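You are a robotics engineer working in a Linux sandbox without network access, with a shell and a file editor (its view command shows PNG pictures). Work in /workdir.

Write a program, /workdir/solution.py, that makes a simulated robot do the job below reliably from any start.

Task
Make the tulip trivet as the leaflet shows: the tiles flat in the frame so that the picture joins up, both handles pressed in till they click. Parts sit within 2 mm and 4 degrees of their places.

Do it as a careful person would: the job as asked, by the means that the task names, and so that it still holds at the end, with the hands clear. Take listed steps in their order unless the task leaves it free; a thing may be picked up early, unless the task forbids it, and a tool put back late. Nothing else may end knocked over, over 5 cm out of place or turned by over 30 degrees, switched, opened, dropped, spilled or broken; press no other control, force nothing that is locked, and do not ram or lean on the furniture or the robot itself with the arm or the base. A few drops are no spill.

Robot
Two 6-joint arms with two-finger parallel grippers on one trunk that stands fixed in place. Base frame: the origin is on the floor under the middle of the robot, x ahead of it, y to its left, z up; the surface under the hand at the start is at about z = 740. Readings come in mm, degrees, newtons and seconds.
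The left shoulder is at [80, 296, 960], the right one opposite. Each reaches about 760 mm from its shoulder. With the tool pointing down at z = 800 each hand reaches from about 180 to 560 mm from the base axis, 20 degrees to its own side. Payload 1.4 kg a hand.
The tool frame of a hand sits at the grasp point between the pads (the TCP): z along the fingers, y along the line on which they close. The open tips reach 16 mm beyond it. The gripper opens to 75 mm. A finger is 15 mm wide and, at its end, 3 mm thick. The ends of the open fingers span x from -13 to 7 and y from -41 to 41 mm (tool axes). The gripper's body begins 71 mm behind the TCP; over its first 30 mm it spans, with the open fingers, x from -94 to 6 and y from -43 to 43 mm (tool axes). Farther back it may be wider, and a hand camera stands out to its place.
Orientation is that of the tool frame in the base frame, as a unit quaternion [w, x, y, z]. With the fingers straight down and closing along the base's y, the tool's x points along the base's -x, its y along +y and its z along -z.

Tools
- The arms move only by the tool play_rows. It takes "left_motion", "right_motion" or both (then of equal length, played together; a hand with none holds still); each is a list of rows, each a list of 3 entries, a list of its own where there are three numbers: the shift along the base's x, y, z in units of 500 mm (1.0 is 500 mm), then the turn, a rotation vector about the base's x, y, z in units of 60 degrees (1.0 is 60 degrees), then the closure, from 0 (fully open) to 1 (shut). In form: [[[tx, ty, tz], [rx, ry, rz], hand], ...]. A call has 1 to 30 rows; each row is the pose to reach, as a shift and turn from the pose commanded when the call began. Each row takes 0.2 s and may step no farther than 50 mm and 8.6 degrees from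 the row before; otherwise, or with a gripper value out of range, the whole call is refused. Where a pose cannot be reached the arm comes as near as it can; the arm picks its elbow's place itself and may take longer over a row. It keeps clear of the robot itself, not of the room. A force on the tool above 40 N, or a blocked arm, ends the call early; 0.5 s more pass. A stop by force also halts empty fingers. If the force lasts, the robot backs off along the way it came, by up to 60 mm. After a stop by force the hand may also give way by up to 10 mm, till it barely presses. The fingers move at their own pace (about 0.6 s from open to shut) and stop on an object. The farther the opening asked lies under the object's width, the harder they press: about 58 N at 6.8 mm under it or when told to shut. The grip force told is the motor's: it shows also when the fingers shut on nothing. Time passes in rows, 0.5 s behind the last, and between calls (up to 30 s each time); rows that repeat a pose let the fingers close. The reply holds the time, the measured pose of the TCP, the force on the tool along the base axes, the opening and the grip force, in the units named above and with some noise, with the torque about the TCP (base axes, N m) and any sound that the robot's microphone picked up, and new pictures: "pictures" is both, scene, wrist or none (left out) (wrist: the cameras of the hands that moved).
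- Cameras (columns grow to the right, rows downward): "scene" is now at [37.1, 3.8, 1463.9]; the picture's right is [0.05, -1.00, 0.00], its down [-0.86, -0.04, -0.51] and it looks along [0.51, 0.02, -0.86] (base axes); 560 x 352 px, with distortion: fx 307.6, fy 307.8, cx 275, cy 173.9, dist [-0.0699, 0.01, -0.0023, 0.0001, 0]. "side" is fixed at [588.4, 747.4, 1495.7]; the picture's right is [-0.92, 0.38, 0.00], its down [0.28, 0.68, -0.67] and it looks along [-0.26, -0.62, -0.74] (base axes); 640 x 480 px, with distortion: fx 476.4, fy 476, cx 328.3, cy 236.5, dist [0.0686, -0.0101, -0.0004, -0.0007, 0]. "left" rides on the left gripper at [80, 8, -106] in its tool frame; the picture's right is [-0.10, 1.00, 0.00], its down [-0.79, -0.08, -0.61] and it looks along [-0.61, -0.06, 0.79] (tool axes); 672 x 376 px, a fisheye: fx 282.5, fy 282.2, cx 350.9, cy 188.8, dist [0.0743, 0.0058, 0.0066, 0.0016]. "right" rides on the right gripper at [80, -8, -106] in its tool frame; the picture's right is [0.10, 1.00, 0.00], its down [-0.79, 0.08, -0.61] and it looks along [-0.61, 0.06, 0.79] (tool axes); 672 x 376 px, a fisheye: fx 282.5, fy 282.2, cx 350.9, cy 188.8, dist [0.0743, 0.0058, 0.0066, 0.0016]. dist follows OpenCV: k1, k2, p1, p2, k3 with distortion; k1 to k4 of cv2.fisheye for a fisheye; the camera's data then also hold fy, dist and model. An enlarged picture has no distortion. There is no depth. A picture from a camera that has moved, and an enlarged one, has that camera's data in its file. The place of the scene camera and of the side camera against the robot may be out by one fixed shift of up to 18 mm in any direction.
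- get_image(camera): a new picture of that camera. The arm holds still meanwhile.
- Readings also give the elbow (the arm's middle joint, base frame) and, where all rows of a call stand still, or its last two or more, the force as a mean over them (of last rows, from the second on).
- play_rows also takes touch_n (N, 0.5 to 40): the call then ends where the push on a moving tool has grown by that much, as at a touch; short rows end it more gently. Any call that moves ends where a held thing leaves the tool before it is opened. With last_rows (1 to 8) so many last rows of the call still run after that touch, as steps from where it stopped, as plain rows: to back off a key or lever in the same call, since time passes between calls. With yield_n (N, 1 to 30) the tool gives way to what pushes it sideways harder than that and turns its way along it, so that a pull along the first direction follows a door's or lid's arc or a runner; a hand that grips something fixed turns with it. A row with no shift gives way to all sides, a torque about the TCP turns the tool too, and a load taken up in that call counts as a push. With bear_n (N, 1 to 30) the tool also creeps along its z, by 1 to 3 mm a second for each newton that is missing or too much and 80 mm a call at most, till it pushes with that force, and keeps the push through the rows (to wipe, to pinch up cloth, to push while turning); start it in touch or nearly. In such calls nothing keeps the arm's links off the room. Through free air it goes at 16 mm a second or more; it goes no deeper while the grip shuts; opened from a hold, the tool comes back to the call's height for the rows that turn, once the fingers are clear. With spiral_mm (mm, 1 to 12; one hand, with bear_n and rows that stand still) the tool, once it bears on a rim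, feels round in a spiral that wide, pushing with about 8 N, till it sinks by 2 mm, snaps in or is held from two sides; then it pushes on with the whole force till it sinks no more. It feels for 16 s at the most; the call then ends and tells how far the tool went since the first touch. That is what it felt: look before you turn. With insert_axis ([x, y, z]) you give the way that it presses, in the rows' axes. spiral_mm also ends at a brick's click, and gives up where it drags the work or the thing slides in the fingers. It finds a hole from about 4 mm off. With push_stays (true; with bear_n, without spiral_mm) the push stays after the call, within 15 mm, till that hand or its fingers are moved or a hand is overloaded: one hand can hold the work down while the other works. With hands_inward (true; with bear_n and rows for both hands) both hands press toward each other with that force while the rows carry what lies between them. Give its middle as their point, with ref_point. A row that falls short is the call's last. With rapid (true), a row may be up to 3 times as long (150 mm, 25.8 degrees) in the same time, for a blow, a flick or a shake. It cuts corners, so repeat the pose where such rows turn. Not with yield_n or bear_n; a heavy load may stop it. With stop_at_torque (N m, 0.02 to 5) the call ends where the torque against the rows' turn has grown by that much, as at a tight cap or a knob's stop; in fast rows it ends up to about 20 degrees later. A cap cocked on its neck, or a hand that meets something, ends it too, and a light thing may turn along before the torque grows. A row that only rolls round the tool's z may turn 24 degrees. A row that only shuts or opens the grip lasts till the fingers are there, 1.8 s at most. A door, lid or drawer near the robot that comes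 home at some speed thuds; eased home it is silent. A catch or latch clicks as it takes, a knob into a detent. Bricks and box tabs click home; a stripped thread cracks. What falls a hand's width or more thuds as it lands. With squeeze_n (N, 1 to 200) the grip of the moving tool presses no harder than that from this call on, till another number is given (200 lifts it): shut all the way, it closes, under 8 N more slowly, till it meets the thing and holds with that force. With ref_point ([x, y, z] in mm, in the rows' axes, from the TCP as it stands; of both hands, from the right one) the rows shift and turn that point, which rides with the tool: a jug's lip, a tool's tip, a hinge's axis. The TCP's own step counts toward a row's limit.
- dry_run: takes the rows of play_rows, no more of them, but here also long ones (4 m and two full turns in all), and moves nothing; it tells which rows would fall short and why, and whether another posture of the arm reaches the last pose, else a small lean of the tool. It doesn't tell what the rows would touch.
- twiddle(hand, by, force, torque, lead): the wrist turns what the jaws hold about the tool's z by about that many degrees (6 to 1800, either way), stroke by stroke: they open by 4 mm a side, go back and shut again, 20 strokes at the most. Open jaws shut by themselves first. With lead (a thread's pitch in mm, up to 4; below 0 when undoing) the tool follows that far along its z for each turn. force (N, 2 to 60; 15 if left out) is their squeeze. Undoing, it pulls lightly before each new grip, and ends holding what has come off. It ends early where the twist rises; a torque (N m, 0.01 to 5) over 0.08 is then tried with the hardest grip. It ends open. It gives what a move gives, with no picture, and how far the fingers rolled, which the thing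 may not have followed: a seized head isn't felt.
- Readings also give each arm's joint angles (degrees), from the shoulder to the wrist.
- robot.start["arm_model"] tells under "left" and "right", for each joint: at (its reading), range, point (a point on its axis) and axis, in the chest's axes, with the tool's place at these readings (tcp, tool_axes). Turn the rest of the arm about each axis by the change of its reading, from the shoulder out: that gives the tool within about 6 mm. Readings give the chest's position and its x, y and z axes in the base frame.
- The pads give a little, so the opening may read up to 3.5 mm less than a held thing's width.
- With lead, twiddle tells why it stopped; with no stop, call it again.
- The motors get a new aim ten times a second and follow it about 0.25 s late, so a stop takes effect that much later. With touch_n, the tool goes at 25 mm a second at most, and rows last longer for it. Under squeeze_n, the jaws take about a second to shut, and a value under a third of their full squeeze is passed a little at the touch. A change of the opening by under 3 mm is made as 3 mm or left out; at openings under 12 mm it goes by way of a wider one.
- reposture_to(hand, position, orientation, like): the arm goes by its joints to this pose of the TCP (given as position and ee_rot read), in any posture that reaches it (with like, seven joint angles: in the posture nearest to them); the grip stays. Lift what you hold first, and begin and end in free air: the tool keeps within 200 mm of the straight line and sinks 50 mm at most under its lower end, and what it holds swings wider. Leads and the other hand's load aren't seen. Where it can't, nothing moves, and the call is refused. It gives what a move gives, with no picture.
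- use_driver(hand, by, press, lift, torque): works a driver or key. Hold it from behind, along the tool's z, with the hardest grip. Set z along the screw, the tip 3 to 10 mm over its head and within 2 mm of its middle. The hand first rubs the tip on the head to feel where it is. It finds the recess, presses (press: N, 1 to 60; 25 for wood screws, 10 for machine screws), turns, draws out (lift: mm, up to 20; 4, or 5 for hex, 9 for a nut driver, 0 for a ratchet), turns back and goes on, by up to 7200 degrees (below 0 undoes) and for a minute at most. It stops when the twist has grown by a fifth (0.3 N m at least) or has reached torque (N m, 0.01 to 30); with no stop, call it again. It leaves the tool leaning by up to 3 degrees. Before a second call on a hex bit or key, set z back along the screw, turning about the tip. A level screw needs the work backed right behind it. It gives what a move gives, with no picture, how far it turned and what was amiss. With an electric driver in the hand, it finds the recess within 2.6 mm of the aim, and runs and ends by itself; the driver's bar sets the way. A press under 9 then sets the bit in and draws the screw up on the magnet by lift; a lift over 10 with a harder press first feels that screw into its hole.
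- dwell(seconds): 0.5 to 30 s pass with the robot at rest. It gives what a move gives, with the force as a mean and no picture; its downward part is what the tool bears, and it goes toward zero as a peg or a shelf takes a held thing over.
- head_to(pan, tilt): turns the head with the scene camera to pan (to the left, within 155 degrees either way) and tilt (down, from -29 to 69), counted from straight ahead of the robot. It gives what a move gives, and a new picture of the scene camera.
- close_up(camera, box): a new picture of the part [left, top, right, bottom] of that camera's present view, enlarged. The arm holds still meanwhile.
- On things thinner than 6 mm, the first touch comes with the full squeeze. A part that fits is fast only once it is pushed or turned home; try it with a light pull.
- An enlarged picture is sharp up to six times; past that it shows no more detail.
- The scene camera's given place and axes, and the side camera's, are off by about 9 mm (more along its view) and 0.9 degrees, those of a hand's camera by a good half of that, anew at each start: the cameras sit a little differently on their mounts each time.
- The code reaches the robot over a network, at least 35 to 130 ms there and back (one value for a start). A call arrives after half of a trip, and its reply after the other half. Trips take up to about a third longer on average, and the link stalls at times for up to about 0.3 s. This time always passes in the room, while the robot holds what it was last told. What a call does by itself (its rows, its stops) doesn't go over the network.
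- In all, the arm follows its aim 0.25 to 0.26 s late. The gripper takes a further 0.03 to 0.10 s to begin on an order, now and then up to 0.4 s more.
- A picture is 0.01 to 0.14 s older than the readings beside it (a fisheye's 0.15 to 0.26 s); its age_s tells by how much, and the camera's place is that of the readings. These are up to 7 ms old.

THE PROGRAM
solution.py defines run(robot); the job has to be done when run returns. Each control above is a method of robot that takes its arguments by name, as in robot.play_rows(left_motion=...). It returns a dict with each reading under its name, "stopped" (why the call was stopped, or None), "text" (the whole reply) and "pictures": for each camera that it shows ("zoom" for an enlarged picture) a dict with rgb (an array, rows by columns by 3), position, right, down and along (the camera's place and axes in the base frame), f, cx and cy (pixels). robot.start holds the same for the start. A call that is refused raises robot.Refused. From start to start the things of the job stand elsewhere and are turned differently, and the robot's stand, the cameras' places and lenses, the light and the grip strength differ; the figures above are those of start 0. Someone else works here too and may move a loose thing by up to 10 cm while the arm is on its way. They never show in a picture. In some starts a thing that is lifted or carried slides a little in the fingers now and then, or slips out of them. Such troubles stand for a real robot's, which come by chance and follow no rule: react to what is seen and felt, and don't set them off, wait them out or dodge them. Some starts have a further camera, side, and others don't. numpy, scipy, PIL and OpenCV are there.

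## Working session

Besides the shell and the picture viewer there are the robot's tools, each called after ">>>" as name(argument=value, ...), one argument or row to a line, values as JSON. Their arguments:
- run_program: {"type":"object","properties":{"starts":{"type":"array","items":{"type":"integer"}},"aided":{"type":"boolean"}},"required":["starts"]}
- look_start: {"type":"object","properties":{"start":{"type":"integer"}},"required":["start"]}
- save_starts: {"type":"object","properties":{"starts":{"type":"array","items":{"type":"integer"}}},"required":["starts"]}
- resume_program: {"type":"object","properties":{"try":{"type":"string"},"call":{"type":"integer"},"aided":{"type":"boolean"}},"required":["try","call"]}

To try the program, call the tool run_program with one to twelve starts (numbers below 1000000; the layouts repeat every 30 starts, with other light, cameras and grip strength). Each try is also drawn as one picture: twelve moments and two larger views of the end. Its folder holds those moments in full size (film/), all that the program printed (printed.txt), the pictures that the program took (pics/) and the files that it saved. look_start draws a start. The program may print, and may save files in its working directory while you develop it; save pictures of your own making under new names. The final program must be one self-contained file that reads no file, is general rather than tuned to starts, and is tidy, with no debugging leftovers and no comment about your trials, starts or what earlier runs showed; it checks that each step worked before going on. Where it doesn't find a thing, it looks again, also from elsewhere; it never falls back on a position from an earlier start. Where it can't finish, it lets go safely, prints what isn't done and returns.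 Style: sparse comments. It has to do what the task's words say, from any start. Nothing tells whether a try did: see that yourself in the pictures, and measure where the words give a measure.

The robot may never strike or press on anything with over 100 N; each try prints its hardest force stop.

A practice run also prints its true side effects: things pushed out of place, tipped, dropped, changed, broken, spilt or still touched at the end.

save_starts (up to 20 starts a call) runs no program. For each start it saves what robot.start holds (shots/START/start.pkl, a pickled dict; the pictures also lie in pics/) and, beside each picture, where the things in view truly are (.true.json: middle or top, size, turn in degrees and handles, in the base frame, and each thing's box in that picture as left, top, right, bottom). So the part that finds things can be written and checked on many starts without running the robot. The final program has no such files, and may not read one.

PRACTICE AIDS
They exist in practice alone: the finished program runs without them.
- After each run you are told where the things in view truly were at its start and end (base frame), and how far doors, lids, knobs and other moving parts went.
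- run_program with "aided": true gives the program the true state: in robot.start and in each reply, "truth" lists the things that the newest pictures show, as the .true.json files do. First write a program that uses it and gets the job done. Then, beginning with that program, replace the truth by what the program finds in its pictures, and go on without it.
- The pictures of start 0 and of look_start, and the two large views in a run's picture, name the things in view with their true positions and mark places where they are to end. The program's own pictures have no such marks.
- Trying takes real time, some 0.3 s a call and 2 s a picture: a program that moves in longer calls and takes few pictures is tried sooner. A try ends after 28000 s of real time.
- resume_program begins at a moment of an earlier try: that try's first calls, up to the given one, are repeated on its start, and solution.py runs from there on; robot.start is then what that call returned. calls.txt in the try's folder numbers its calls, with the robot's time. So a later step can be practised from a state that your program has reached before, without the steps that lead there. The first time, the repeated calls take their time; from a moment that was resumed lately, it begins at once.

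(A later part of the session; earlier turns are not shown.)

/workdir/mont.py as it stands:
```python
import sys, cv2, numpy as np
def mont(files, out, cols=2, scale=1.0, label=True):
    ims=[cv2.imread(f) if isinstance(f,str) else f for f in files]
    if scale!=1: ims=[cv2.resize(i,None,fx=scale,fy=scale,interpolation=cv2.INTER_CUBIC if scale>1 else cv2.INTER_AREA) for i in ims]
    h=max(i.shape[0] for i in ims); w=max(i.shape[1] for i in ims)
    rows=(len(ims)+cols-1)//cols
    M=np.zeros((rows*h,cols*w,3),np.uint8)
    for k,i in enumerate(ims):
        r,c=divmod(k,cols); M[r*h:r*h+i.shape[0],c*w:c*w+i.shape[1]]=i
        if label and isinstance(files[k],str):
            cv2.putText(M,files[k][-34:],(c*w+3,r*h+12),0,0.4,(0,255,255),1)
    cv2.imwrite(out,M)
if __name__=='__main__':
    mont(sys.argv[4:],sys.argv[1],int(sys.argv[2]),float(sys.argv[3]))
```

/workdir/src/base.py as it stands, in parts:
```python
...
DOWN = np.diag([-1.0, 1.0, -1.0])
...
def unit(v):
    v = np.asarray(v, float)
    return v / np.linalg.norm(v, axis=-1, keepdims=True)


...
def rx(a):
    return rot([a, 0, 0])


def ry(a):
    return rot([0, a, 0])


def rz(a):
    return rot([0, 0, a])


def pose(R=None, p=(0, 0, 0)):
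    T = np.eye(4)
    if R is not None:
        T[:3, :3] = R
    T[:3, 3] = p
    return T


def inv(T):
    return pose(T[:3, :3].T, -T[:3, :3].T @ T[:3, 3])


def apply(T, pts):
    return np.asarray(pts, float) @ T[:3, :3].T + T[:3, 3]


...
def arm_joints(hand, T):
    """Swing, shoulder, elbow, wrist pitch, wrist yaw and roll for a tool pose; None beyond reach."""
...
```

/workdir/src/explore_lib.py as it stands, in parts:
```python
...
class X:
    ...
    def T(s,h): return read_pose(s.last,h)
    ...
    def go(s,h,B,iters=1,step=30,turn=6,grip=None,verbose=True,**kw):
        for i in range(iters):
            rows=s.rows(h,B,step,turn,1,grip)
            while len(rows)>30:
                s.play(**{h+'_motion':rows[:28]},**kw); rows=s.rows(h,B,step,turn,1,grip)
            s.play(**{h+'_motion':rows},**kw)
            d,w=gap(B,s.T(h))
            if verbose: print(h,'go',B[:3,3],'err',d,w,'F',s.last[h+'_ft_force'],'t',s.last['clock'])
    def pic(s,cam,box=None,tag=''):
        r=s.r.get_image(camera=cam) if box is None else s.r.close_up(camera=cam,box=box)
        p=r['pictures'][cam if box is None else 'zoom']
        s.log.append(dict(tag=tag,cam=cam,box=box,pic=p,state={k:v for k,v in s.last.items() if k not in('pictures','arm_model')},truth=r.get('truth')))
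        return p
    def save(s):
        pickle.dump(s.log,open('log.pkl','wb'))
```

>>> run_program(
  starts=[0],
  aided=true,
)

```text
start 0: the program ran to its end; ended at 49 s after 61 calls; force stops 0; side effects: none; picture: runs/005_start0/film.png
truly, at the start (base frame, mm): yellow tulip tile middle [594.0, -252.0, 754.0], turned 151.0 degrees; red tulip tile middle [403.0, 259.0, 758.0], turned 159.0 degrees; purple tulip tile middle [450.0, 463.0, 755.0], turned -138.0 degrees; two-leaf tile middle [432.0, -180.0, 758.0], turned 104.0 degrees; stem tile middle [588.0, -51.0, 754.0], turned -90.0 degrees; one-leaf tile middle [523.0, 285.0, 758.0], turned 0.0 degrees; brass handle middle [444.0, 399.0, 773.0], turned 89.0 degrees; brass handle middle [458.0, -298.0, 756.0], turned -79.0 degrees; trivet frame middle [478.0, 80.0, 760.0], turned -90.0 degrees; kit board middle [478.0, 80.0, 752.0], turned -90.0 degrees
truly, at the end (base frame, mm): yellow tulip tile middle [594.0, -252.0, 754.0], turned 151.0 degrees; red tulip tile middle [403.0, 259.0, 758.0], turned 159.0 degrees; purple tulip tile middle [450.0, 463.0, 755.0], turned -138.0 degrees; two-leaf tile middle [432.0, -180.0, 758.0], turned 104.0 degrees; stem tile middle [588.0, -51.0, 754.0], turned -90.0 degrees; one-leaf tile middle [523.0, 285.0, 758.0], turned 0.0 degrees; brass handle middle [444.0, 399.0, 773.0], turned 89.0 degrees; brass handle middle [458.0, -298.0, 756.0], turned -79.0 degrees; trivet frame middle [478.0, 80.0, 760.0], turned -90.0 degrees; kit board middle [478.0, 80.0, 752.0], turned -90.0 degrees; leaflet middle [745.0, 140.0, 873.0], turned -95.0 degrees
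 803.3] err [-1.9  1.  -3. ] [0.2  0.45 0.26] F [1.6, -0.6, -2.9] t 34.6
left go [488.7 149.8 803.3] err [-0.7  0.2  0.6] [-0.03  0.11  0.23] F [0.8, 0.6, -2.1] t 35.6
left go [488.7 149.8 805.3] err [-0.1  0.1  0.5] [-0.03 -0.24  0.23] F [2.5, 0.4, -1.9] t 36.6
left go [488.7 149.8 805.3] err [0.  0.2 0.6] [-0.14 -0.24  0.21] F [1.0, -1.2, -1.3] t 37.6
left go [400. 200. 900.] err [10.7 -5.9  9.2] [ 0.11 -2.18 -0.34] F [4.0, -2.2, 0.3] t 39.5
left go [400. 200. 900.] err [-0.6 -0.2  1. ] [0.11 0.46 0.  ] F [5.4, -2.9, 0.8] t 40.5
left go [400. 200. 900.] err [-4.2 -0.7  0.1] [ 0.    0.16 -1.46] F [5.0, -1.5, 1.2] t 44.5
left go [400. 200. 900.] err [-2.5  0.4 -0.1] [-0.08  0.08  0.4 ] F [2.0, -1.5, -1.2] t 45.5
left go [400. 200. 900.] err [-2.4  0.8 -0.6] [-0.08  0.08  0.49] F [-1.9, -0.7, -1.6] t 47.1
clock: 47.1
left_position: [397.6, 200.8, 899.4]
left_ee_rot: [0.001, 0.71, -0.704, 0.0]
left_ft_force: [-1.9, -0.7, -1.6]
left_wrist_torque: [-0.04, 0.04, 0.03]
left_finger_gap: 0.0
left_grip_force: 41.0
left_joint angles: [9.2, 17.7, 0.0, 102.6, 59.8, 89.9, 99.7]
left_elbow: [159.0, 283.8, 1210.9]
right_position: [294.9, -408.1, 967.2]
right_ee_rot: [-0.008, 0.004, 1.0, -0.002]
right_ft_force: [0.6, -0.7, -0.3]
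right_wrist_torque: [-0.01, -0.02, 0.01]
right_finger_gap: 75.0
right_grip_force: 0.1
right_joint angles: [-21.0, 6.7, 0.0, 100.6, 73.5, 90.4, -20.5]
right_elbow: [106.8, -318.1, 1222.0]
left joints allow a turn about the tool's z of: [230.0, -10.0]
chest position: [-0.0, -0.0, 959.9]
chest axes: [[1.0, 0.0, 0.0], [0.0, 1.0, 0.0], [0.0, 0.0, 1.0]]
head pan, tilt: [0.1, 58.1]
left go [400. 200. 900.] err [-1.2  0.7  0.3] [ 0.08 -0.24  0.4 ] F [-2.8, -0.3, -1.4] t 48.5
clock: 48.5
left_position: [398.8, 200.7, 900.3]
left_ee_rot: [-0.002, 0.71, -0.705, 0.001]
left_ft_force: [-2.8, -0.3, -1.4]
left_wrist_torque: [-0.05, -0.02, 0.0]
left_finger_gap: 54.0
left_grip_force: 0.1
left_joint angles: [9.3, 17.7, 0.0, 102.4, 59.8, 90.1, 99.7]
left_elbow: [159.0, 283.8, 1210.9]
right_position: [294.9, -408.1, 967.2]
right_ee_rot: [-0.008, 0.004, 1.0, -0.002]
right_ft_force: [-0.4, 0.4, 0.3]
right_wrist_torque: [0.01, 0.03, 0.01]
right_finger_gap: 75.0
right_grip_force: 0.0
right_joint angles: [-21.0, 6.7, 0.0, 100.6, 73.5, 90.4, -20.5]
right_elbow: [106.8, -318.1, 1222.0]
left joints allow a turn about the tool's z of: [230.0, -10.0]
chest position: [-0.0, -0.0, 959.9]
chest axes: [[1.0, 0.0, 0.0], [0.0, 1.0, 0.0], [0.0, 0.0, 1.0]]
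head pan, tilt: [0.1, 58.1]
```

```bash
cd /workdir; ls runs/005_start0 runs/005_start0/pics | grep -v json | tr '\n' ' '; head -70 runs/005_start0/printed.txt | cut -c1-200
```

```text
runs/005_start0: calls.txt film film.png log.pkl pics printed.txt solution.py  runs/005_start0/pics: 000_left.png 000_right.png 000_scene.png 000_side.png 001_left.png 002_scene.png 005_scene.png 006_zoom.png 007_zoom.png 008_zoom.png 009_zoom.png 015_left.png 016_scene.png 021_left.png 022_scene.png 023_side.png 024_zoom.png 025_zoom.png 026_zoom.png 027_zoom.png 028_zoom.png 058_scene.png 059_side.png 060_left.png 061_zoom.png 063_left.png 064_zoom.png 066_left.png 067_zoom.png dict_keys(['stopped', 'text', 'taken', 'truth', 'pictures'])
taken
clock: 1.3
left_position: [309.2, 246.0, 1020.9]
left_ee_rot: [0.002, 0.001, 1.0, -0.003]
left_ft_force: [0.5, 0.9, -0.1]
left_wrist_torque: [-0.02, -0.01, 0.02]
left_finger_gap: 75.0
left_grip_force: 0.1
left_joint angles: [10.3, 6.0, 0.0, 88.9, 84.8, 89.6, 10.1]
left_elbow: [107.1, 290.9, 1223.1]
right_position: [294.9, -408.1, 967.1]
right_ee_rot: [-0.008, 0.004, 1.0, -0.002]
right_ft_force: [0.0, -0.8, 0.7]
right_wrist_torque: [0.02, 0.01, -0.03]
right_finger_gap: 75.0
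right_grip_force: 0.1
right_joint angles: [-21.0, 6.7, 0.0, 100.6, 73.5, 90.5, -20.5]
right_elbow: [106.8, -318.1, 1222.0]
chest position: [-0.0, -0.0, 959.9]
chest axes: [[1.0, 0.0, 0.0], [0.0, 1.0, 0.0], [0.0, 0.0, 1.0]]
head pan, tilt: [0.1, 58.1]
left go [300. 420. 960.] err [ 0.8 -1.9  7.7] [ 0.69 -0.8   0.34] F [0.1, -1.3, 2.3] t 3.5
left go [300. 420. 960.] err [0.9 0.5 0.2] [ 0.23  0.   -0.46] F [-0.5, -1.1, 1.5] t 4.5
left go [440. 160. 880.] err [-0.5  3.5 -3.6] [-1.15 -0.34 -0.34] F [-6.8, 2.8, -0.8] t 8.2
left go [440. 160. 880.] err [-0.9 -0.8  0.5] [-0.69  0.34  0.11] F [-7.5, 2.9, -0.5] t 9.2
left go [440. 160. 880.] err [-0.3 -0.4 -0.1] [-0.11  0.23  0.23] F [-8.1, 2.9, -1.6] t 10.2
left go [440. 160. 880.] err [-0.2 -0.4  0. ] [0.   0.23 0.23] F [-6.9, 2.1, -1.6] t 11.2
left go [490. 150. 810.] err [0.4 1.9 7.1] [-0.06  0.07  0.45] F [-0.1, 0.2, 2.9] t 12.9
left go [490. 150. 810.] err [ 3.  -1.8 -0.1] [-0.01 -0.4   0.11] F [0.7, 1.2, 1.4] t 13.9
left go [490. 150. 810.] err [-1.1 -0.3 -4.9] [0.23 0.18 0.03] F [2.0, 0.8, 2.3] t 14.9
left go [490. 150. 810.] err [-1.3 -0.2 -4.7] [0.23 0.18 0.03] F [-1.1, 1.2, 0.2] t 15.9
left go [489.7 149.8 805.3] err [-1.2  0.1  0. ] [ 0.01  0.   -0.11] F [-3.4, 1.5, 0.2] t 18.0
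left go [489.7 149.8 805.3] err [-1.2  0.2  0.7] [0.11 0.11 0.02] F [-6.1, 2.4, 0.1] t 19.0
left go [490.7 149.8 805.3] err [-1.3 -0.1  1.1] [ 0.01  0.   -0.11] F [-6.3, 2.9, 0.4] t 20.1
left go [490.7 149.8 805.3] err [ 2.1 -1.   1.8] [-0.11 -0.36 -0.02] F [-7.0, 2.5, -0.3] t 21.1
left go [491.7 149.8 805.3] err [ 1.1 -0.3  1.1] [-0.23 -0.24 -0.03] F [-5.8, 2.3, -0.9] t 22.1
left go [491.7 149.8 805.3] err [ 0.3 -0.8 -0.2] [ 0.02 -0.24 -0.11] F [-5.2, 2.3, 0.8] t 23.1
left go [491.7 150.8 805.3] err [-0.6 -0.7 -0.5] [0.11 0.11 0.02] F [-6.4, 3.0, 0.6] t 24.2
left go [491.7 150.8 805.3] err [-0.4 -0.2 -0.5] [0.1  0.11 0.13] F [-5.9, 1.7, -0.7] t 25.4
left go [491.7 151.8 805.3] err [-1.   0.5 -0.5] [ 0.13  0.45 -0.1 ] F [-6.5, 1.5, 0.1] t 26.4
left go [491.7 151.8 805.3] err [-0.7  0.4 -0.4] [ 0.24  0.34 -0.08] F [-4.0, 0.6, 1.8] t 27.4
left go [491.7 149.8 805.3] err [-1.2  1.8 -0.2] [ 0.14  0.34 -0.21] F [-7.0, 1.4, -0.7] t 28.4
left go [491.7 149.8 805.3] err [ 0.2  0.3 -0.2] [ 0.03  0.   -0.23] F [-2.1, 0.6, 1.2] t 29.4
left go [488.7 149.8 805.3] err [ 4.9 -1.2 -0.6] [-0.08 -0.36 -0.24] F [3.9, -0.7, 1.7] t 30.5
left go [488.7 149.8 805.3] err [-2.   1.5 -6.6] [ 0.13  0.68 -0.1 ] F [4.6, -0.7, -0.7] t 31.5
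left go [488.7 149.8 804.3] err [-2.4  0.5 -5.1] [0.21 0.57 0.14] F [1.1, 0.8, -1.7] t 32.5
left go [488.7 149.8 804.3] err [-2.2  0.9 -4.7] [0.2  0.57 0.26] F [1.1, -0.7, -2.1] t 33.5
left go [488.7 149.8 803.3] err [-1.9  1.  -3. ] [0.2  0.45 0.26] F [1.6, -0.6, -2.9] t 34.6
left go [488.7 149.8 803.3] err [-0.7  0.2  0.6] [-0.03  0.11  0.23] F [0.8, 0.6, -2.1] t 35.6
left go [488.7 149.8 805.3] err [-0.1  0.1  0.5] [-0.03 -0.24  0.23] F [2.5, 0.4, -1.9] t 36.6
left go [488.7 149.8 805.3] err [0.  0.2 0.6] [-0.14 -0.24  0.21] F [1.0, -1.2, -1.3] t 37.6
left go [400. 200. 900.] err [10.7 -5.9  9.2] [ 0.11 -2.18 -0.34] F [4.0, -2.2, 0.3] t 39.5
left go [400. 200. 900.] err [-0.6 -0.2  1. ] [0.11 0.46 0.  ] F [5.4, -2.9, 0.8] t 40.5
left go [400. 200. 900.] err [-4.2 -0.7  0.1] [ 0.    0.16 -1.46] F [5.0, -1.5, 1.2] t 44.5
left go [400. 200. 900.] err [-2.5  0.4 -0.1] [-0.08  0.08  0.4 ] F [2.0, -1.5, -1.2] t 45.5
left go [400. 200. 900.] err [-2.4  0.8 -0.6] [-0.08  0.08  0.49] F [-1.9, -0.7, -1.6] t 47.1
clock: 47.1
left_position: [397.6, 200.8, 899.4]
left_ee_rot: [0.001, 0.71, -0.704, 0.0]
left_ft_force: [-1.9, -0.7, -1.6]
left_wrist_torque: [-0.04, 0.04, 0.03]
left_finger_gap: 0.0
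left_grip_force: 41.0
left_joint angles: [9.2, 17.7, 0.0, 102.6, 59.8, 89.9, 99.7]
left_elbow: [159.0, 283.8, 1210.9]
right_position: [294.9, -408.1, 967.2]
right_ee_rot: [-0.008, 0.004, 1.0, -0.002]
right_ft_force: [0.6, -0.7, -0.3]
right_wrist_torque: [-0.01, -0.02, 0.01]
```

```bash
cd /workdir; P=runs/005_start0/pics; python3 mont.py v/a.png 2 1.0 $P/015_left.png $P/021_left.png $P/024_zoom.png $P/025_zoom.png $P/063_left.png $P/064_zoom.png;  python3 mont.py v/b.png 2 1.0 $P/023_side.png $P/028_zoom.png $P/059_side.png $P/061_zoom.png
```

```text
(no output)
```

View /workdir/v/a.png

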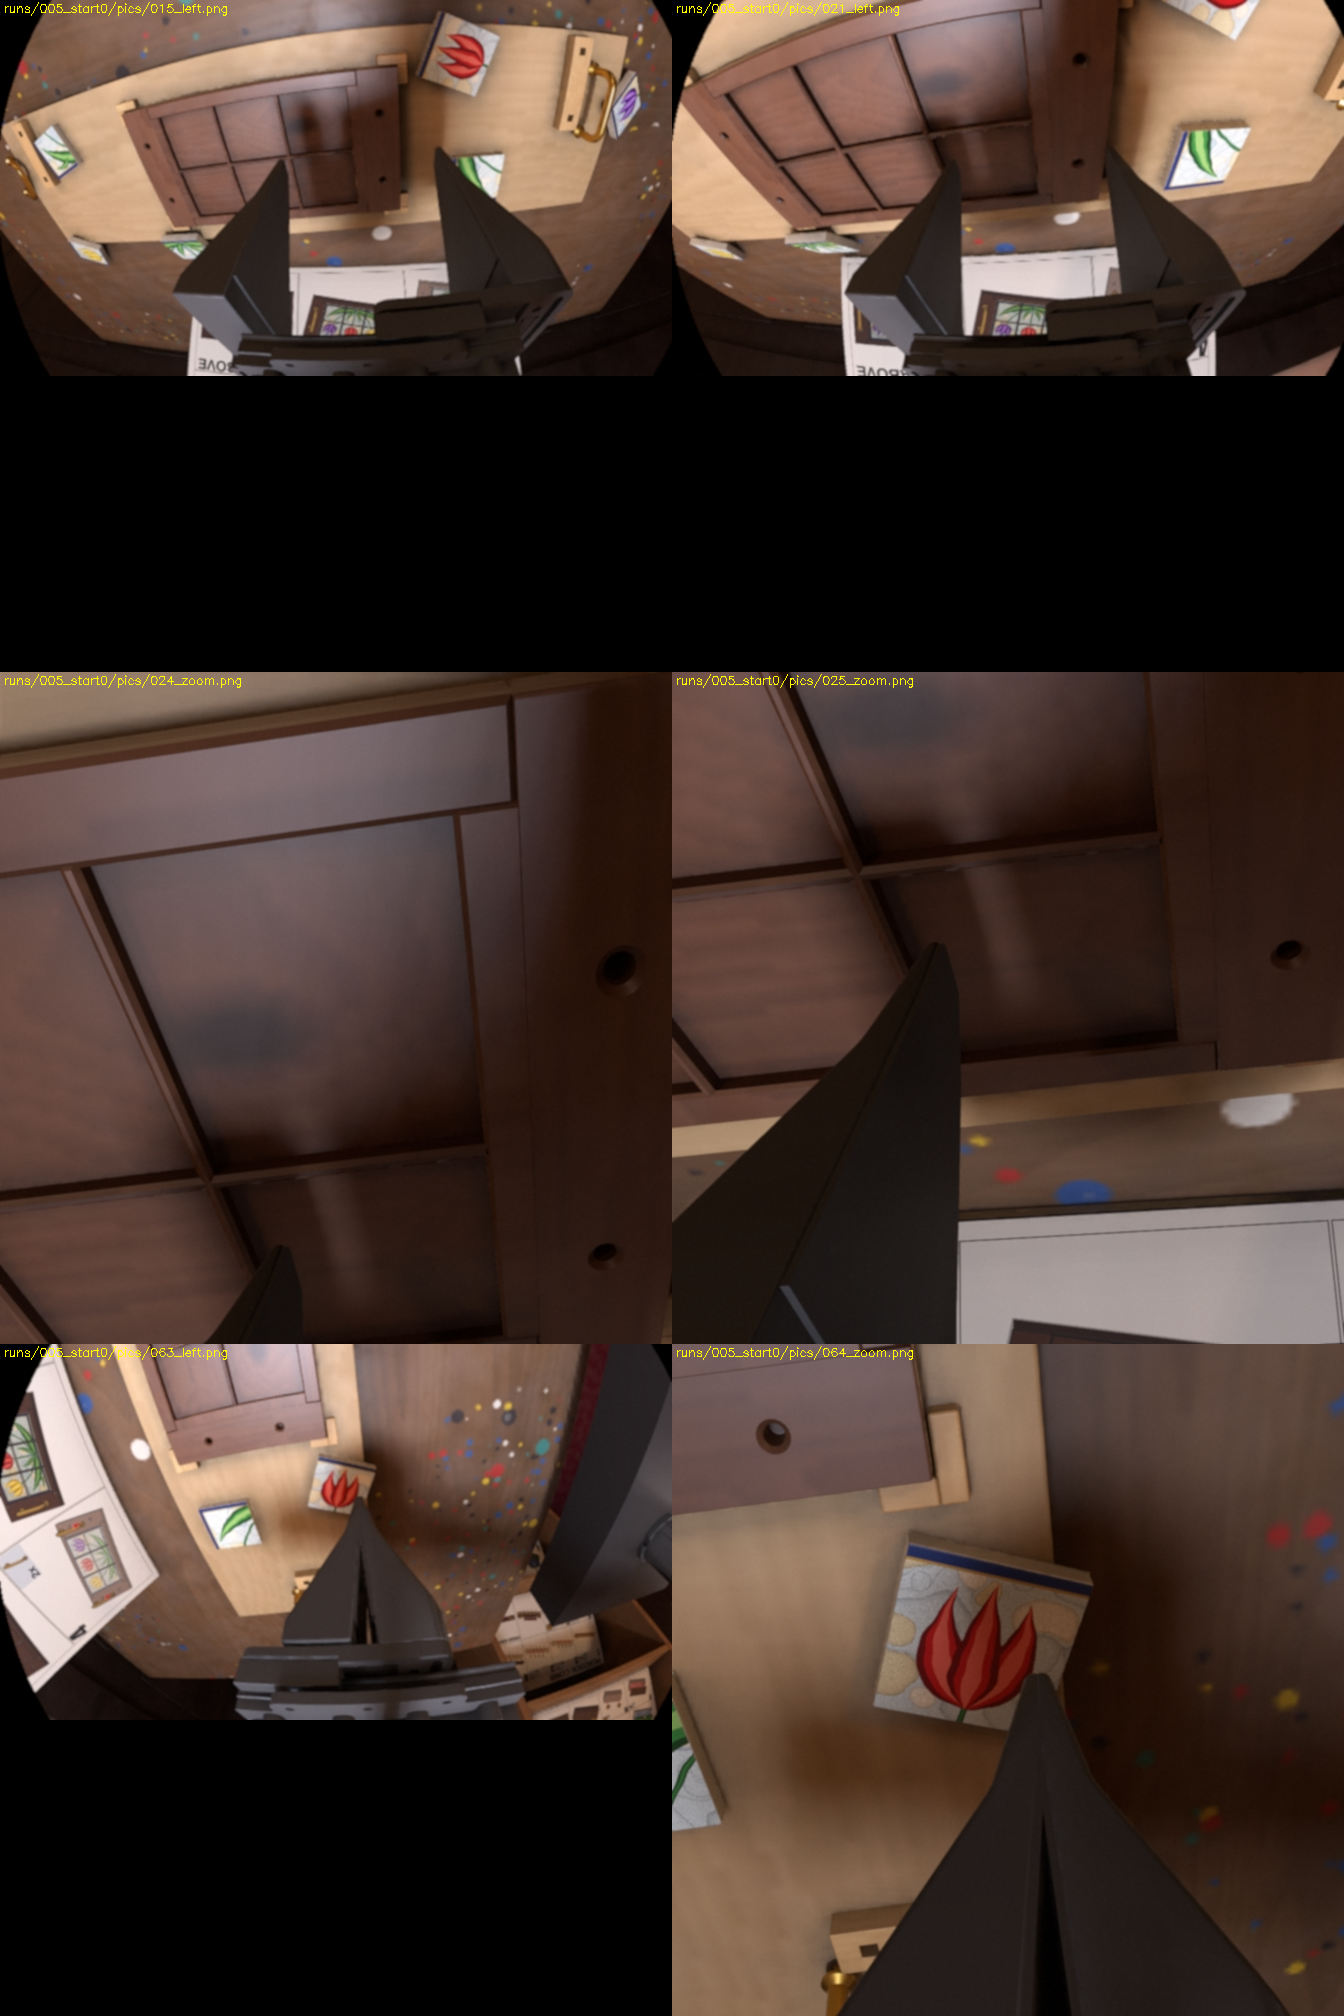

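View /workdir/v/b.png

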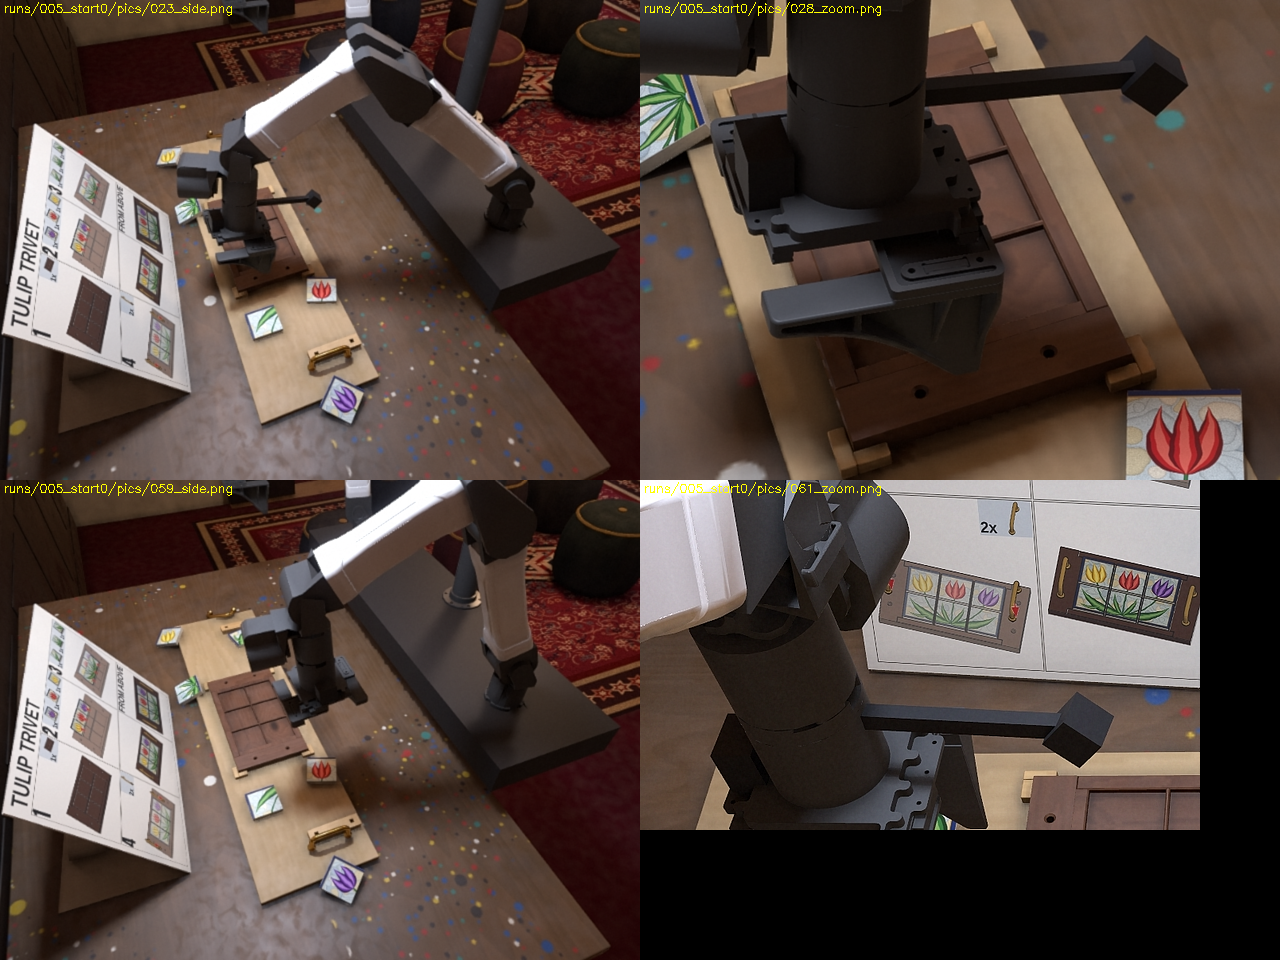

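```bash
cd /workdir; P=runs/005_start0/pics; python3 - <<'EOF'
import cv2,numpy as np
from mont import mont
P='runs/005_start0/pics/'
g=lambda f:(255*np.clip(cv2.imread(P+f)/255*1.7,0,1)**0.9).astype(np.uint8)
mont([g('006_zoom.png'),g('008_zoom.png')],'v/a.png',1,2.2)
EOF
cat $P/024_zoom.json; cat $P/021_left.json
```

```text
{"position": [384.3, 157.4, 888.3], "right": [0.0927, 0.9953, 0.0281], "down": [0.6052, -0.0787, 0.7922], "along": [0.7907, -0.0564, -0.6096], "f": 721.4, "cx": 462.1, "cy": 649.8, "age_s": 0.211}{"position": [384.3, 157.4, 888.3], "right": [0.0926, 0.9954, 0.028], "down": [0.6052, -0.0786, 0.7922], "along": [0.7907, -0.0563, -0.6096], "f": 282.5, "cx": 350.9, "cy": 188.8, "fy": 282.2, "dist": [0.0743, 0.0058, 0.0066, 0.0016], "model": "fisheye", "age_s": 0.218}
```

View /workdir/v/a.png

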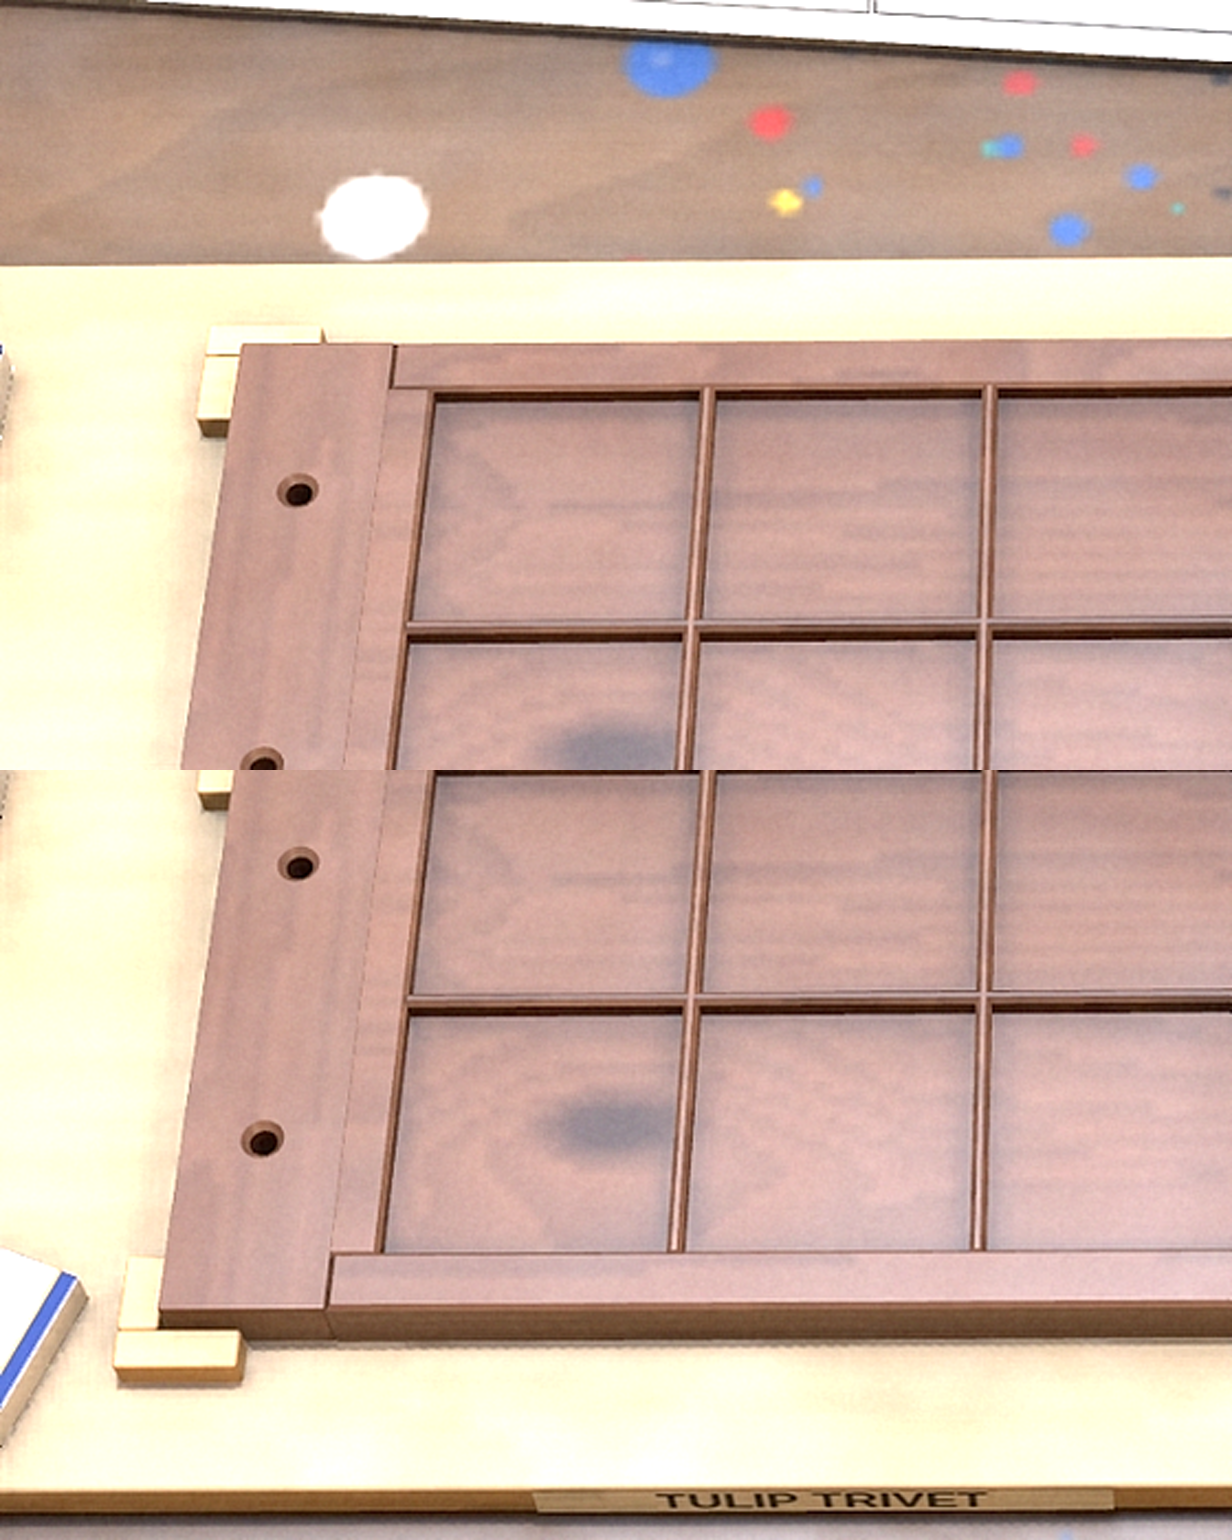

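```bash
cd /workdir; cat > src/view.py <<'EOF'


# ---------------------------------------------------------------- pictures

class View:
    """A picture with its lens; T is the camera's pose (x right, y down, z along)."""

    def __init__(self, pic, T=None):
        self.rgb = np.asarray(pic['rgb'], np.float32)
        self.h, self.w = self.rgb.shape[:2]
        self.f = np.array([pic['f'], pic.get('fy', pic['f'])])
        self.c = np.array([pic['cx'], pic['cy']])
        self.dist = pic.get('dist')
        self.fisheye = pic.get('model') == 'fisheye'
        u, _, vt = np.linalg.svd(np.array([pic['right'], pic['down'], pic['along']]).T)
        self.given = pose(u @ vt, pic['position'])
        self.T = self.given if T is None else T
        self.mask = None
        self._blurred = {}

    def pixels(self, P):
        """Pixels of points given in the camera's axes."""
        P = np.asarray(P, float)
        if self.fisheye:
            r = np.maximum(np.hypot(P[..., 0], P[..., 1]), 1e-9)
            t = np.minimum(np.arctan2(r, P[..., 2]), 1.6)
            k, s = self.dist, t * t
            xy = P[..., :2] * (t * (1 + s * (k[0] + s * (k[1] + s * (k[2] + s * k[3])))) / r)[..., None]
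        else:
            xy = P[..., :2] / np.maximum(P[..., 2:], 1e-3)
            if self.dist is not None:
                k1, k2, p1, p2, k3 = self.dist
                x, y = xy[..., 0], xy[..., 1]
                s = np.minimum(x * x + y * y, 3.0)
                g = 1 + s * (k1 + s * (k2 + s * k3))
                xy = np.stack([x * g + 2 * p1 * x * y + p2 * (s + 2 * x * x),
                               y * g + p1 * (s + 2 * y * y) + 2 * p2 * x * y], -1)
        return xy * self.f + self.c - PIXEL_CENTRE

    def project(self, pts, T=None):
        M = inv(self.T) if T is None else inv(self.T) @ T
        return self.pixels(apply(M, pts))

    def rays(self, uv):
        """Directions, in outer axes, of the rays through pixels."""
        uv = np.asarray(uv, float)
        xy = (uv + PIXEL_CENTRE - self.c) / self.f
        for _ in range(12):
            if self.fisheye:
                t = np.maximum(np.linalg.norm(xy, axis=-1, keepdims=True), 1e-9)
                d = np.concatenate([xy / t * np.sin(t), np.cos(t)], -1)
            else:
                d = np.concatenate([xy, np.ones_like(xy[..., :1])], -1)
            xy = xy + 0.7 * (uv - self.pixels(d)) / self.f
        return unit(d) @ self.T[:3, :3].T

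    def on_level(self, uv, z):
        d = self.rays(uv)
        return self.T[:3, 3] + d * ((z - self.T[2, 3]) / d[..., 2:])

    def sees(self, uv, margin=2):
        ok = (uv[..., 0] > margin) & (uv[..., 0] < self.w - 1 - margin) & \
             (uv[..., 1] > margin) & (uv[..., 1] < self.h - 1 - margin)
        if self.mask is not None:
            ok &= self.mask[np.clip(uv[..., 1], 0, self.h - 1).astype(int), np.clip(uv[..., 0], 0, self.w - 1).astype(int)]
        return ok

    def sample(self, uv, blur=0.0):
        blur = round(blur, 1)
        if blur not in self._blurred:
            self._blurred[blur] = cv2.GaussianBlur(self.rgb, (0, 0), blur) if blur else self.rgb
        m = np.asarray(uv, np.float32)
        grid = m if m.ndim == 3 else m.reshape(1, -1, 2)
        out = cv2.remap(self._blurred[blur], grid, None, cv2.INTER_LINEAR, borderMode=cv2.BORDER_REPLICATE)
        return out.reshape(m.shape[:-1] + (3,))
EOF
cat > dev.py <<'EOF'
import pickle, json, glob, sys, time
PIXEL_CENTRE=0.0
for _f in ('base','view'): exec(open(f'/workdir/src/{_f}.py').read())
np.set_printoptions(precision=2,suppress=True,linewidth=170)
from mont import mont
def load(path):
    d=json.load(open(path+'.json')); d={k:(np.array(v) if isinstance(v,list) else v) for k,v in d.items()}
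    d['rgb']=cv2.imread(path+'.png')[:,:,::-1].copy(); return d
def bgr(rgb,gain=1.0): return np.clip(np.asarray(rgb,np.float32)[:,:,::-1]*gain,0,255).astype(np.uint8).copy()
def draw(v,polys,T=None,s=2,gain=1.3,col=(0,255,0),img=None):
    im=cv2.resize(bgr(v.rgb,gain),None,fx=s,fy=s,interpolation=cv2.INTER_CUBIC) if img is None else img
    for p in polys:
        p=np.asarray(p,float); q=np.concatenate([np.linspace(a,b,12) for a,b in zip(p[:-1],p[1:])])
        uv=(v.project(q,T)+0.5)*s-0.5
        if np.abs(uv).max()<1e5: cv2.polylines(im,[np.round(uv*16).astype(np.int32)],False,col,1,cv2.LINE_AA,4)
    return im
def dots(im,uv,s=2,col=(0,255,0),r=1):
    for u in np.asarray(uv).reshape(-1,2):
        if np.abs(u).max()<1e4: cv2.circle(im,tuple(np.round(((u+0.5)*s-0.5)*16).astype(int)),int(r*16),col,-1,cv2.LINE_AA,4)
    return im
def rect(x0,x1,y0,y1,z): return [[x0,y0,z],[x1,y0,z],[x1,y1,z],[x0,y1,z],[x0,y0,z]]
def circle(c,r,n=16):
    a=np.linspace(0,2*np.pi,n+1); return np.stack([c[0]+r*np.cos(a),c[1]+r*np.sin(a),c[2]+0*a],1)
EOF
python3 - <<'EOF'
exec(open('dev.py').read())
P='runs/005_start0/pics/'
v=View(load(P+'008_zoom')); w=View(load(P+'006_zoom')); u=View(load(P+'009_zoom'))
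print(v.f,v.c,w.c,u.c)
s=2.2
pt=lambda x,y,o=0:((np.array([x,y-o])+0.5)/s-0.5)
for n,(vv,p) in dict(farleft=(w,pt(243,345)),nearleft=(v,pt(159,1308,770)),h1=(w,pt(298,490)),h2=(v,pt(262,1139,770)),
   x1=(v,pt(691,1000,770)),x2=(v,pt(985,998,770)),pk=(w,pt(429,390)),pk2=(v,pt(376,1252,770)),nearbot=(v,pt(700,1341,770)),neartop=(v,pt(700,1304,770))).items():
    print(n,vv.on_level(p,767.))
mont([bgr(u.rgb,1.7)],'v/a.png',1,2.2)
EOF
```

```text
[1840. 1840.] [512.1  83.7] [512.1 264.1] [150.   83.7]
farleft [533.28 187.31 767.  ]
nearleft [394.18 187.41 767.  ]
h1 [496.76 171.7  767.  ]
h2 [431.56 171.82 767.  ]
x1 [463.85  88.85 767.  ]
x2 [464.41  29.48 767.  ]
pk [521.82 147.02 767.  ]
pk2 [406.41 146.76 767.  ]
nearbot [387.25  82.64 767.  ]
neartop [395.2  83.1 767. ]
```

```bash
cd /workdir; cat > src/e2.py <<'EOF'
def zoom_at(x,cam,p,k,tag=''):
    full=[l for l in x.log if l['cam']==cam and l['box'] is None][-1]['pic']
    v=View(full); u=v.project(np.array(p,float))
    w=v.w/k/2; h=(v.h/k/2) if cam in('scene','side') else w
    u=np.clip(u,[w,h],[v.w-w,v.h-h])
    return x.pic(cam,[float(u[0]-w),float(u[1]-h),float(u[0]+w),float(u[1]+h)],tag)
def run(robot):
    x=X(robot)
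    x.last=robot.head_to(pan=0,tilt=56)
    x.go('left',pose(DOWN,[330,200,1000]),1)
    x.go('left',pose(ry(-25)@rx(-40)@DOWN,[350,100,1050]),1)
    z=np.array([0.,-1,0]); y=unit([0.62,0,-0.78]); R=np.array([np.cross(y,z),y,z]).T
    for R_ in (R,R@rz(180)):
        print(arm_joints('left',pose(R_,[340,0,1090])))
    R=rz(15)@(R if abs(arm_joints('left',pose(R,[340,0,1090]))[5])<110 else R@rz(180))
    print(arm_joints('left',pose(R,[340,0,1090])))
    x.go('left',pose(R,[340,0,1090]),2,grip=1.0)
    x.pic('scene'); T=x.T('left')
    zoom_at(x,'scene',apply(T,[-10,0,-40]),2.2,'finger'); zoom_at(x,'scene',apply(T,[0,0,0]),6,'finger')
    x.go('left',pose(DOWN,[330,200,1000]),1,grip=0.0)
    x.go('left',pose(ry(-10)@DOWN,[450,170,805]),2)
    x.pic('left',tag='a')
    for p in ([478-69,207,767],[478-32,187,767],[478,109,767],[478-57,166,767]): zoom_at(x,'left',p,6,'a')
    x.pic('left',[60,0,436,376],'a'); x.pic('left',[0,0,672,376],'a')
    x.go('left',pose(DOWN,[430,300,850]),1)
    x.go('left',pose(rz(80)@DOWN,[444,399,815]),2)
    x.pic('left',tag='h'); zoom_at(x,'left',[444,399,773],3,'h')
    x.go('left',pose(rz(80)@ry(-25)@DOWN,[444,399,825]),2)
    x.pic('left',tag='h2'); zoom_at(x,'left',[444,399,773],3,'h2')
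    x.go('right',pose(DOWN,[440,-298,850]),1)
    x.go('right',pose(ry(25)@DOWN,[420,-298,805]),2)
    x.pic('right',tag='h3'); zoom_at(x,'right',[458,-298,756],3,'h3')
    x.go('right',pose(DOWN,[400,-298,900]),1)
    x.save()
EOF
(echo "PIXEL_CENTRE=0.0"; cat src/base.py src/view.py src/explore_lib.py src/e2.py) > solution.py
```

```text
(no output)
```

>>> run_program(
  starts=[0],
)

```text
start 0: the program ran to its end; ended at 35 s after 33 calls; force stops 0; side effects: none; picture: runs/006_start0/film.png
truly, at the start (base frame, mm): yellow tulip tile middle [594.0, -252.0, 754.0], turned 151.0 degrees; red tulip tile middle [403.0, 259.0, 758.0], turned 159.0 degrees; purple tulip tile middle [450.0, 463.0, 755.0], turned -138.0 degrees; two-leaf tile middle [432.0, -180.0, 758.0], turned 104.0 degrees; stem tile middle [588.0, -51.0, 754.0], turned -90.0 degrees; one-leaf tile middle [523.0, 285.0, 758.0], turned 0.0 degrees; brass handle middle [444.0, 399.0, 773.0], turned 89.0 degrees; brass handle middle [458.0, -298.0, 756.0], turned -79.0 degrees; trivet frame middle [478.0, 80.0, 760.0], turned -90.0 degrees; kit board middle [478.0, 80.0, 752.0], turned -90.0 degrees
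truly, at the end (base frame, mm): yellow tulip tile middle [594.0, -252.0, 754.0], turned 151.0 degrees; red tulip tile middle [403.0, 259.0, 758.0], turned 159.0 degrees; purple tulip tile middle [450.0, 463.0, 755.0], turned -138.0 degrees; two-leaf tile middle [432.0, -180.0, 758.0], turned 104.0 degrees; stem tile middle [588.0, -51.0, 754.0], turned -90.0 degrees; one-leaf tile middle [523.0, 285.0, 758.0], turned 0.0 degrees; brass handle middle [447.0, 446.0, 764.0], turned 86.0 degrees; brass handle middle [458.0, -298.0, 756.0], turned -79.0 degrees; trivet frame middle [478.0, 80.0, 760.0], turned -90.0 degrees; kit board middle [478.0, 80.0, 752.0], turned -90.0 degrees; leaflet middle [745.0, 140.0, 873.0], turned -95.0 degrees
left go [ 330.  200. 1000.] err [-6.3  1.2  0.1] [-0.23  0.69 -0.46] F [-4.9, 1.9, -2.5] t 2.4
left go [ 350.  100. 1050.] err [ 9.9  3.5 -3. ] [1.46 0.29 1.34] F [3.7, 0.0, 2.2] t 4.8
[-23.03   4.08 124.52 -38.6  -66.97  51.52]
[ -28.57   -1.82  145.32  -53.5   -61.43 -128.48]
[-25.77  -5.   133.51 -38.51 -49.23  51.52]
left go [ 340.    0. 1090.] err [ 1.3 -3.   7.9] [-1.04 -1.04  0.44] F [1.1, 0.6, 3.0] t 7.2
left go [ 340.    0. 1090.] err [-2.6 -1.9  5.9] [-1.36 -1.05 -0.37] F [0.2, -0.5, 3.1] t 8.2
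left go [ 330.  200. 1000.] err [ -5.2  -3.7 -11.3] [-0.46  1.03  0.23] F [-5.8, 0.8, -3.2] t 12.6
left go [450. 170. 805.] err [-5.5  0.6  3.6] [0.5  1.28 0.85] F [-6.0, 1.3, 0.3] t 15.1
left go [450. 170. 805.] err [ 5.6 -1.   3.6] [-0.26 -1.25  0.32] F [-3.1, 0.8, 1.0] t 16.1
left go [430. 300. 850.] err [ -3.6   4.6 -16.7] [0.92 1.72 0.11] F [0.0, -0.4, -2.9] t 19.0
left go [444. 399. 815.] err [ 8.1 -1.1 15.3] [ 1.78 -1.05 -1.45] F [2.6, -0.1, 1.7] t 22.7
left go [444. 399. 815.] err [2.  1.7 5.4] [ 0.85 -0.48  0.1 ] F [0.1, -0.9, 1.6] t 23.7
left go [444. 399. 825.] err [ -5.9  -2.7 -18.2] [-2.85  1.79  1.2 ] F [5.2, 1.9, -1.1] t 25.8
left go [444. 399. 825.] err [0.5 1.6 0.8] [ 0.26 -0.58  0.91] F [4.2, 0.9, -1.2] t 26.8
right go [ 440. -298.  850.] err [-8.1 -2.9  4.1] [-0.11  0.57  0.57] F [-7.1, -1.2, -0.5] t 29.5
right go [ 420. -298.  805.] err [10.9 -2.  -0.7] [-0.24 -2.04 -0.53] F [-9.9, -1.3, 0.5] t 31.3
right go [ 420. -298.  805.] err [6.7 0.9 1.9] [-0.14 -0.99 -0.09] F [2.2, -1.0, 0.8] t 32.3
right go [ 400. -298.  900.] err [-9.9  0.9 -6.5] [ 0.    3.09 -0.11] F [4.7, -0.6, 1.5] t 34.6
```

```bash
cd /workdir; python3 - <<'EOF'
exec(open('dev.py').read())
L=pickle.load(open('runs/006_start0/log.pkl','rb'))
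for i,l in enumerate(L): print(i,l['tag'],l['cam'],l['box'] and np.array(l['box']),l['pic']['rgb'].shape,l['pic']['f'],l['pic']['cx'],l['pic']['cy'])
g=lambda i,k=1.6:bgr(L[i]['pic']['rgb'],k)
mont([g(1),g(2)],'v/a.png',2,1.3)
mont([g(4,2),g(5,2.4),g(6,2.4),g(7,2.4),g(8),g(9)],'v/b.png',3,0.75)
mont([g(11,1.3),g(13,1.3),g(15,1.3)],'v/c.png',3,0.75)
EOF
```

```text
0  scene None (352, 560, 3) 307.6 275.0 173.9
1 finger scene [122.56  69.08 377.1  229.08] (350, 560, 3) 658.3 336.1 228.9
2 finger scene [229.94 120.54 323.27 179.21] (350, 560, 3) 1831.2 270.3 318.4
3 a left None (376, 672, 3) 282.5 350.9 188.8
4 a left [363.71   0.   475.71 112.  ] (672, 672, 3) 1281.2 -32.8 1027.3
5 a left [324.02  58.02 436.02 170.02] (672, 672, 3) 1539.5 161.8 775.0
6 a left [205.57 110.37 317.57 222.37] (672, 672, 3) 1507.2 850.3 468.8
7 a left [280.59  20.26 392.59 132.26] (672, 672, 3) 1438.0 419.1 962.9
8 a left [ 60   0 436 376] (672, 672, 3) 314.0 540.9 337.8
9 a left [  0   0 672 376] (672, 672, 3) 156.7 335.8 335.8
10 h left None (376, 672, 3) 282.5 350.9 188.8
11 h left [240.6   22.05 464.6  246.05] (672, 672, 3) 736.6 330.2 508.0
12 h2 left None (376, 672, 3) 282.5 350.9 188.8
13 h2 left [234.75   0.   458.75 224.  ] (672, 672, 3) 714.9 349.6 573.5
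14 h3 right None (376, 672, 3) 282.5 350.9 188.8
15 h3 right [230.78 101.22 454.78 325.22] (672, 672, 3) 761.2 362.4 257.0
```

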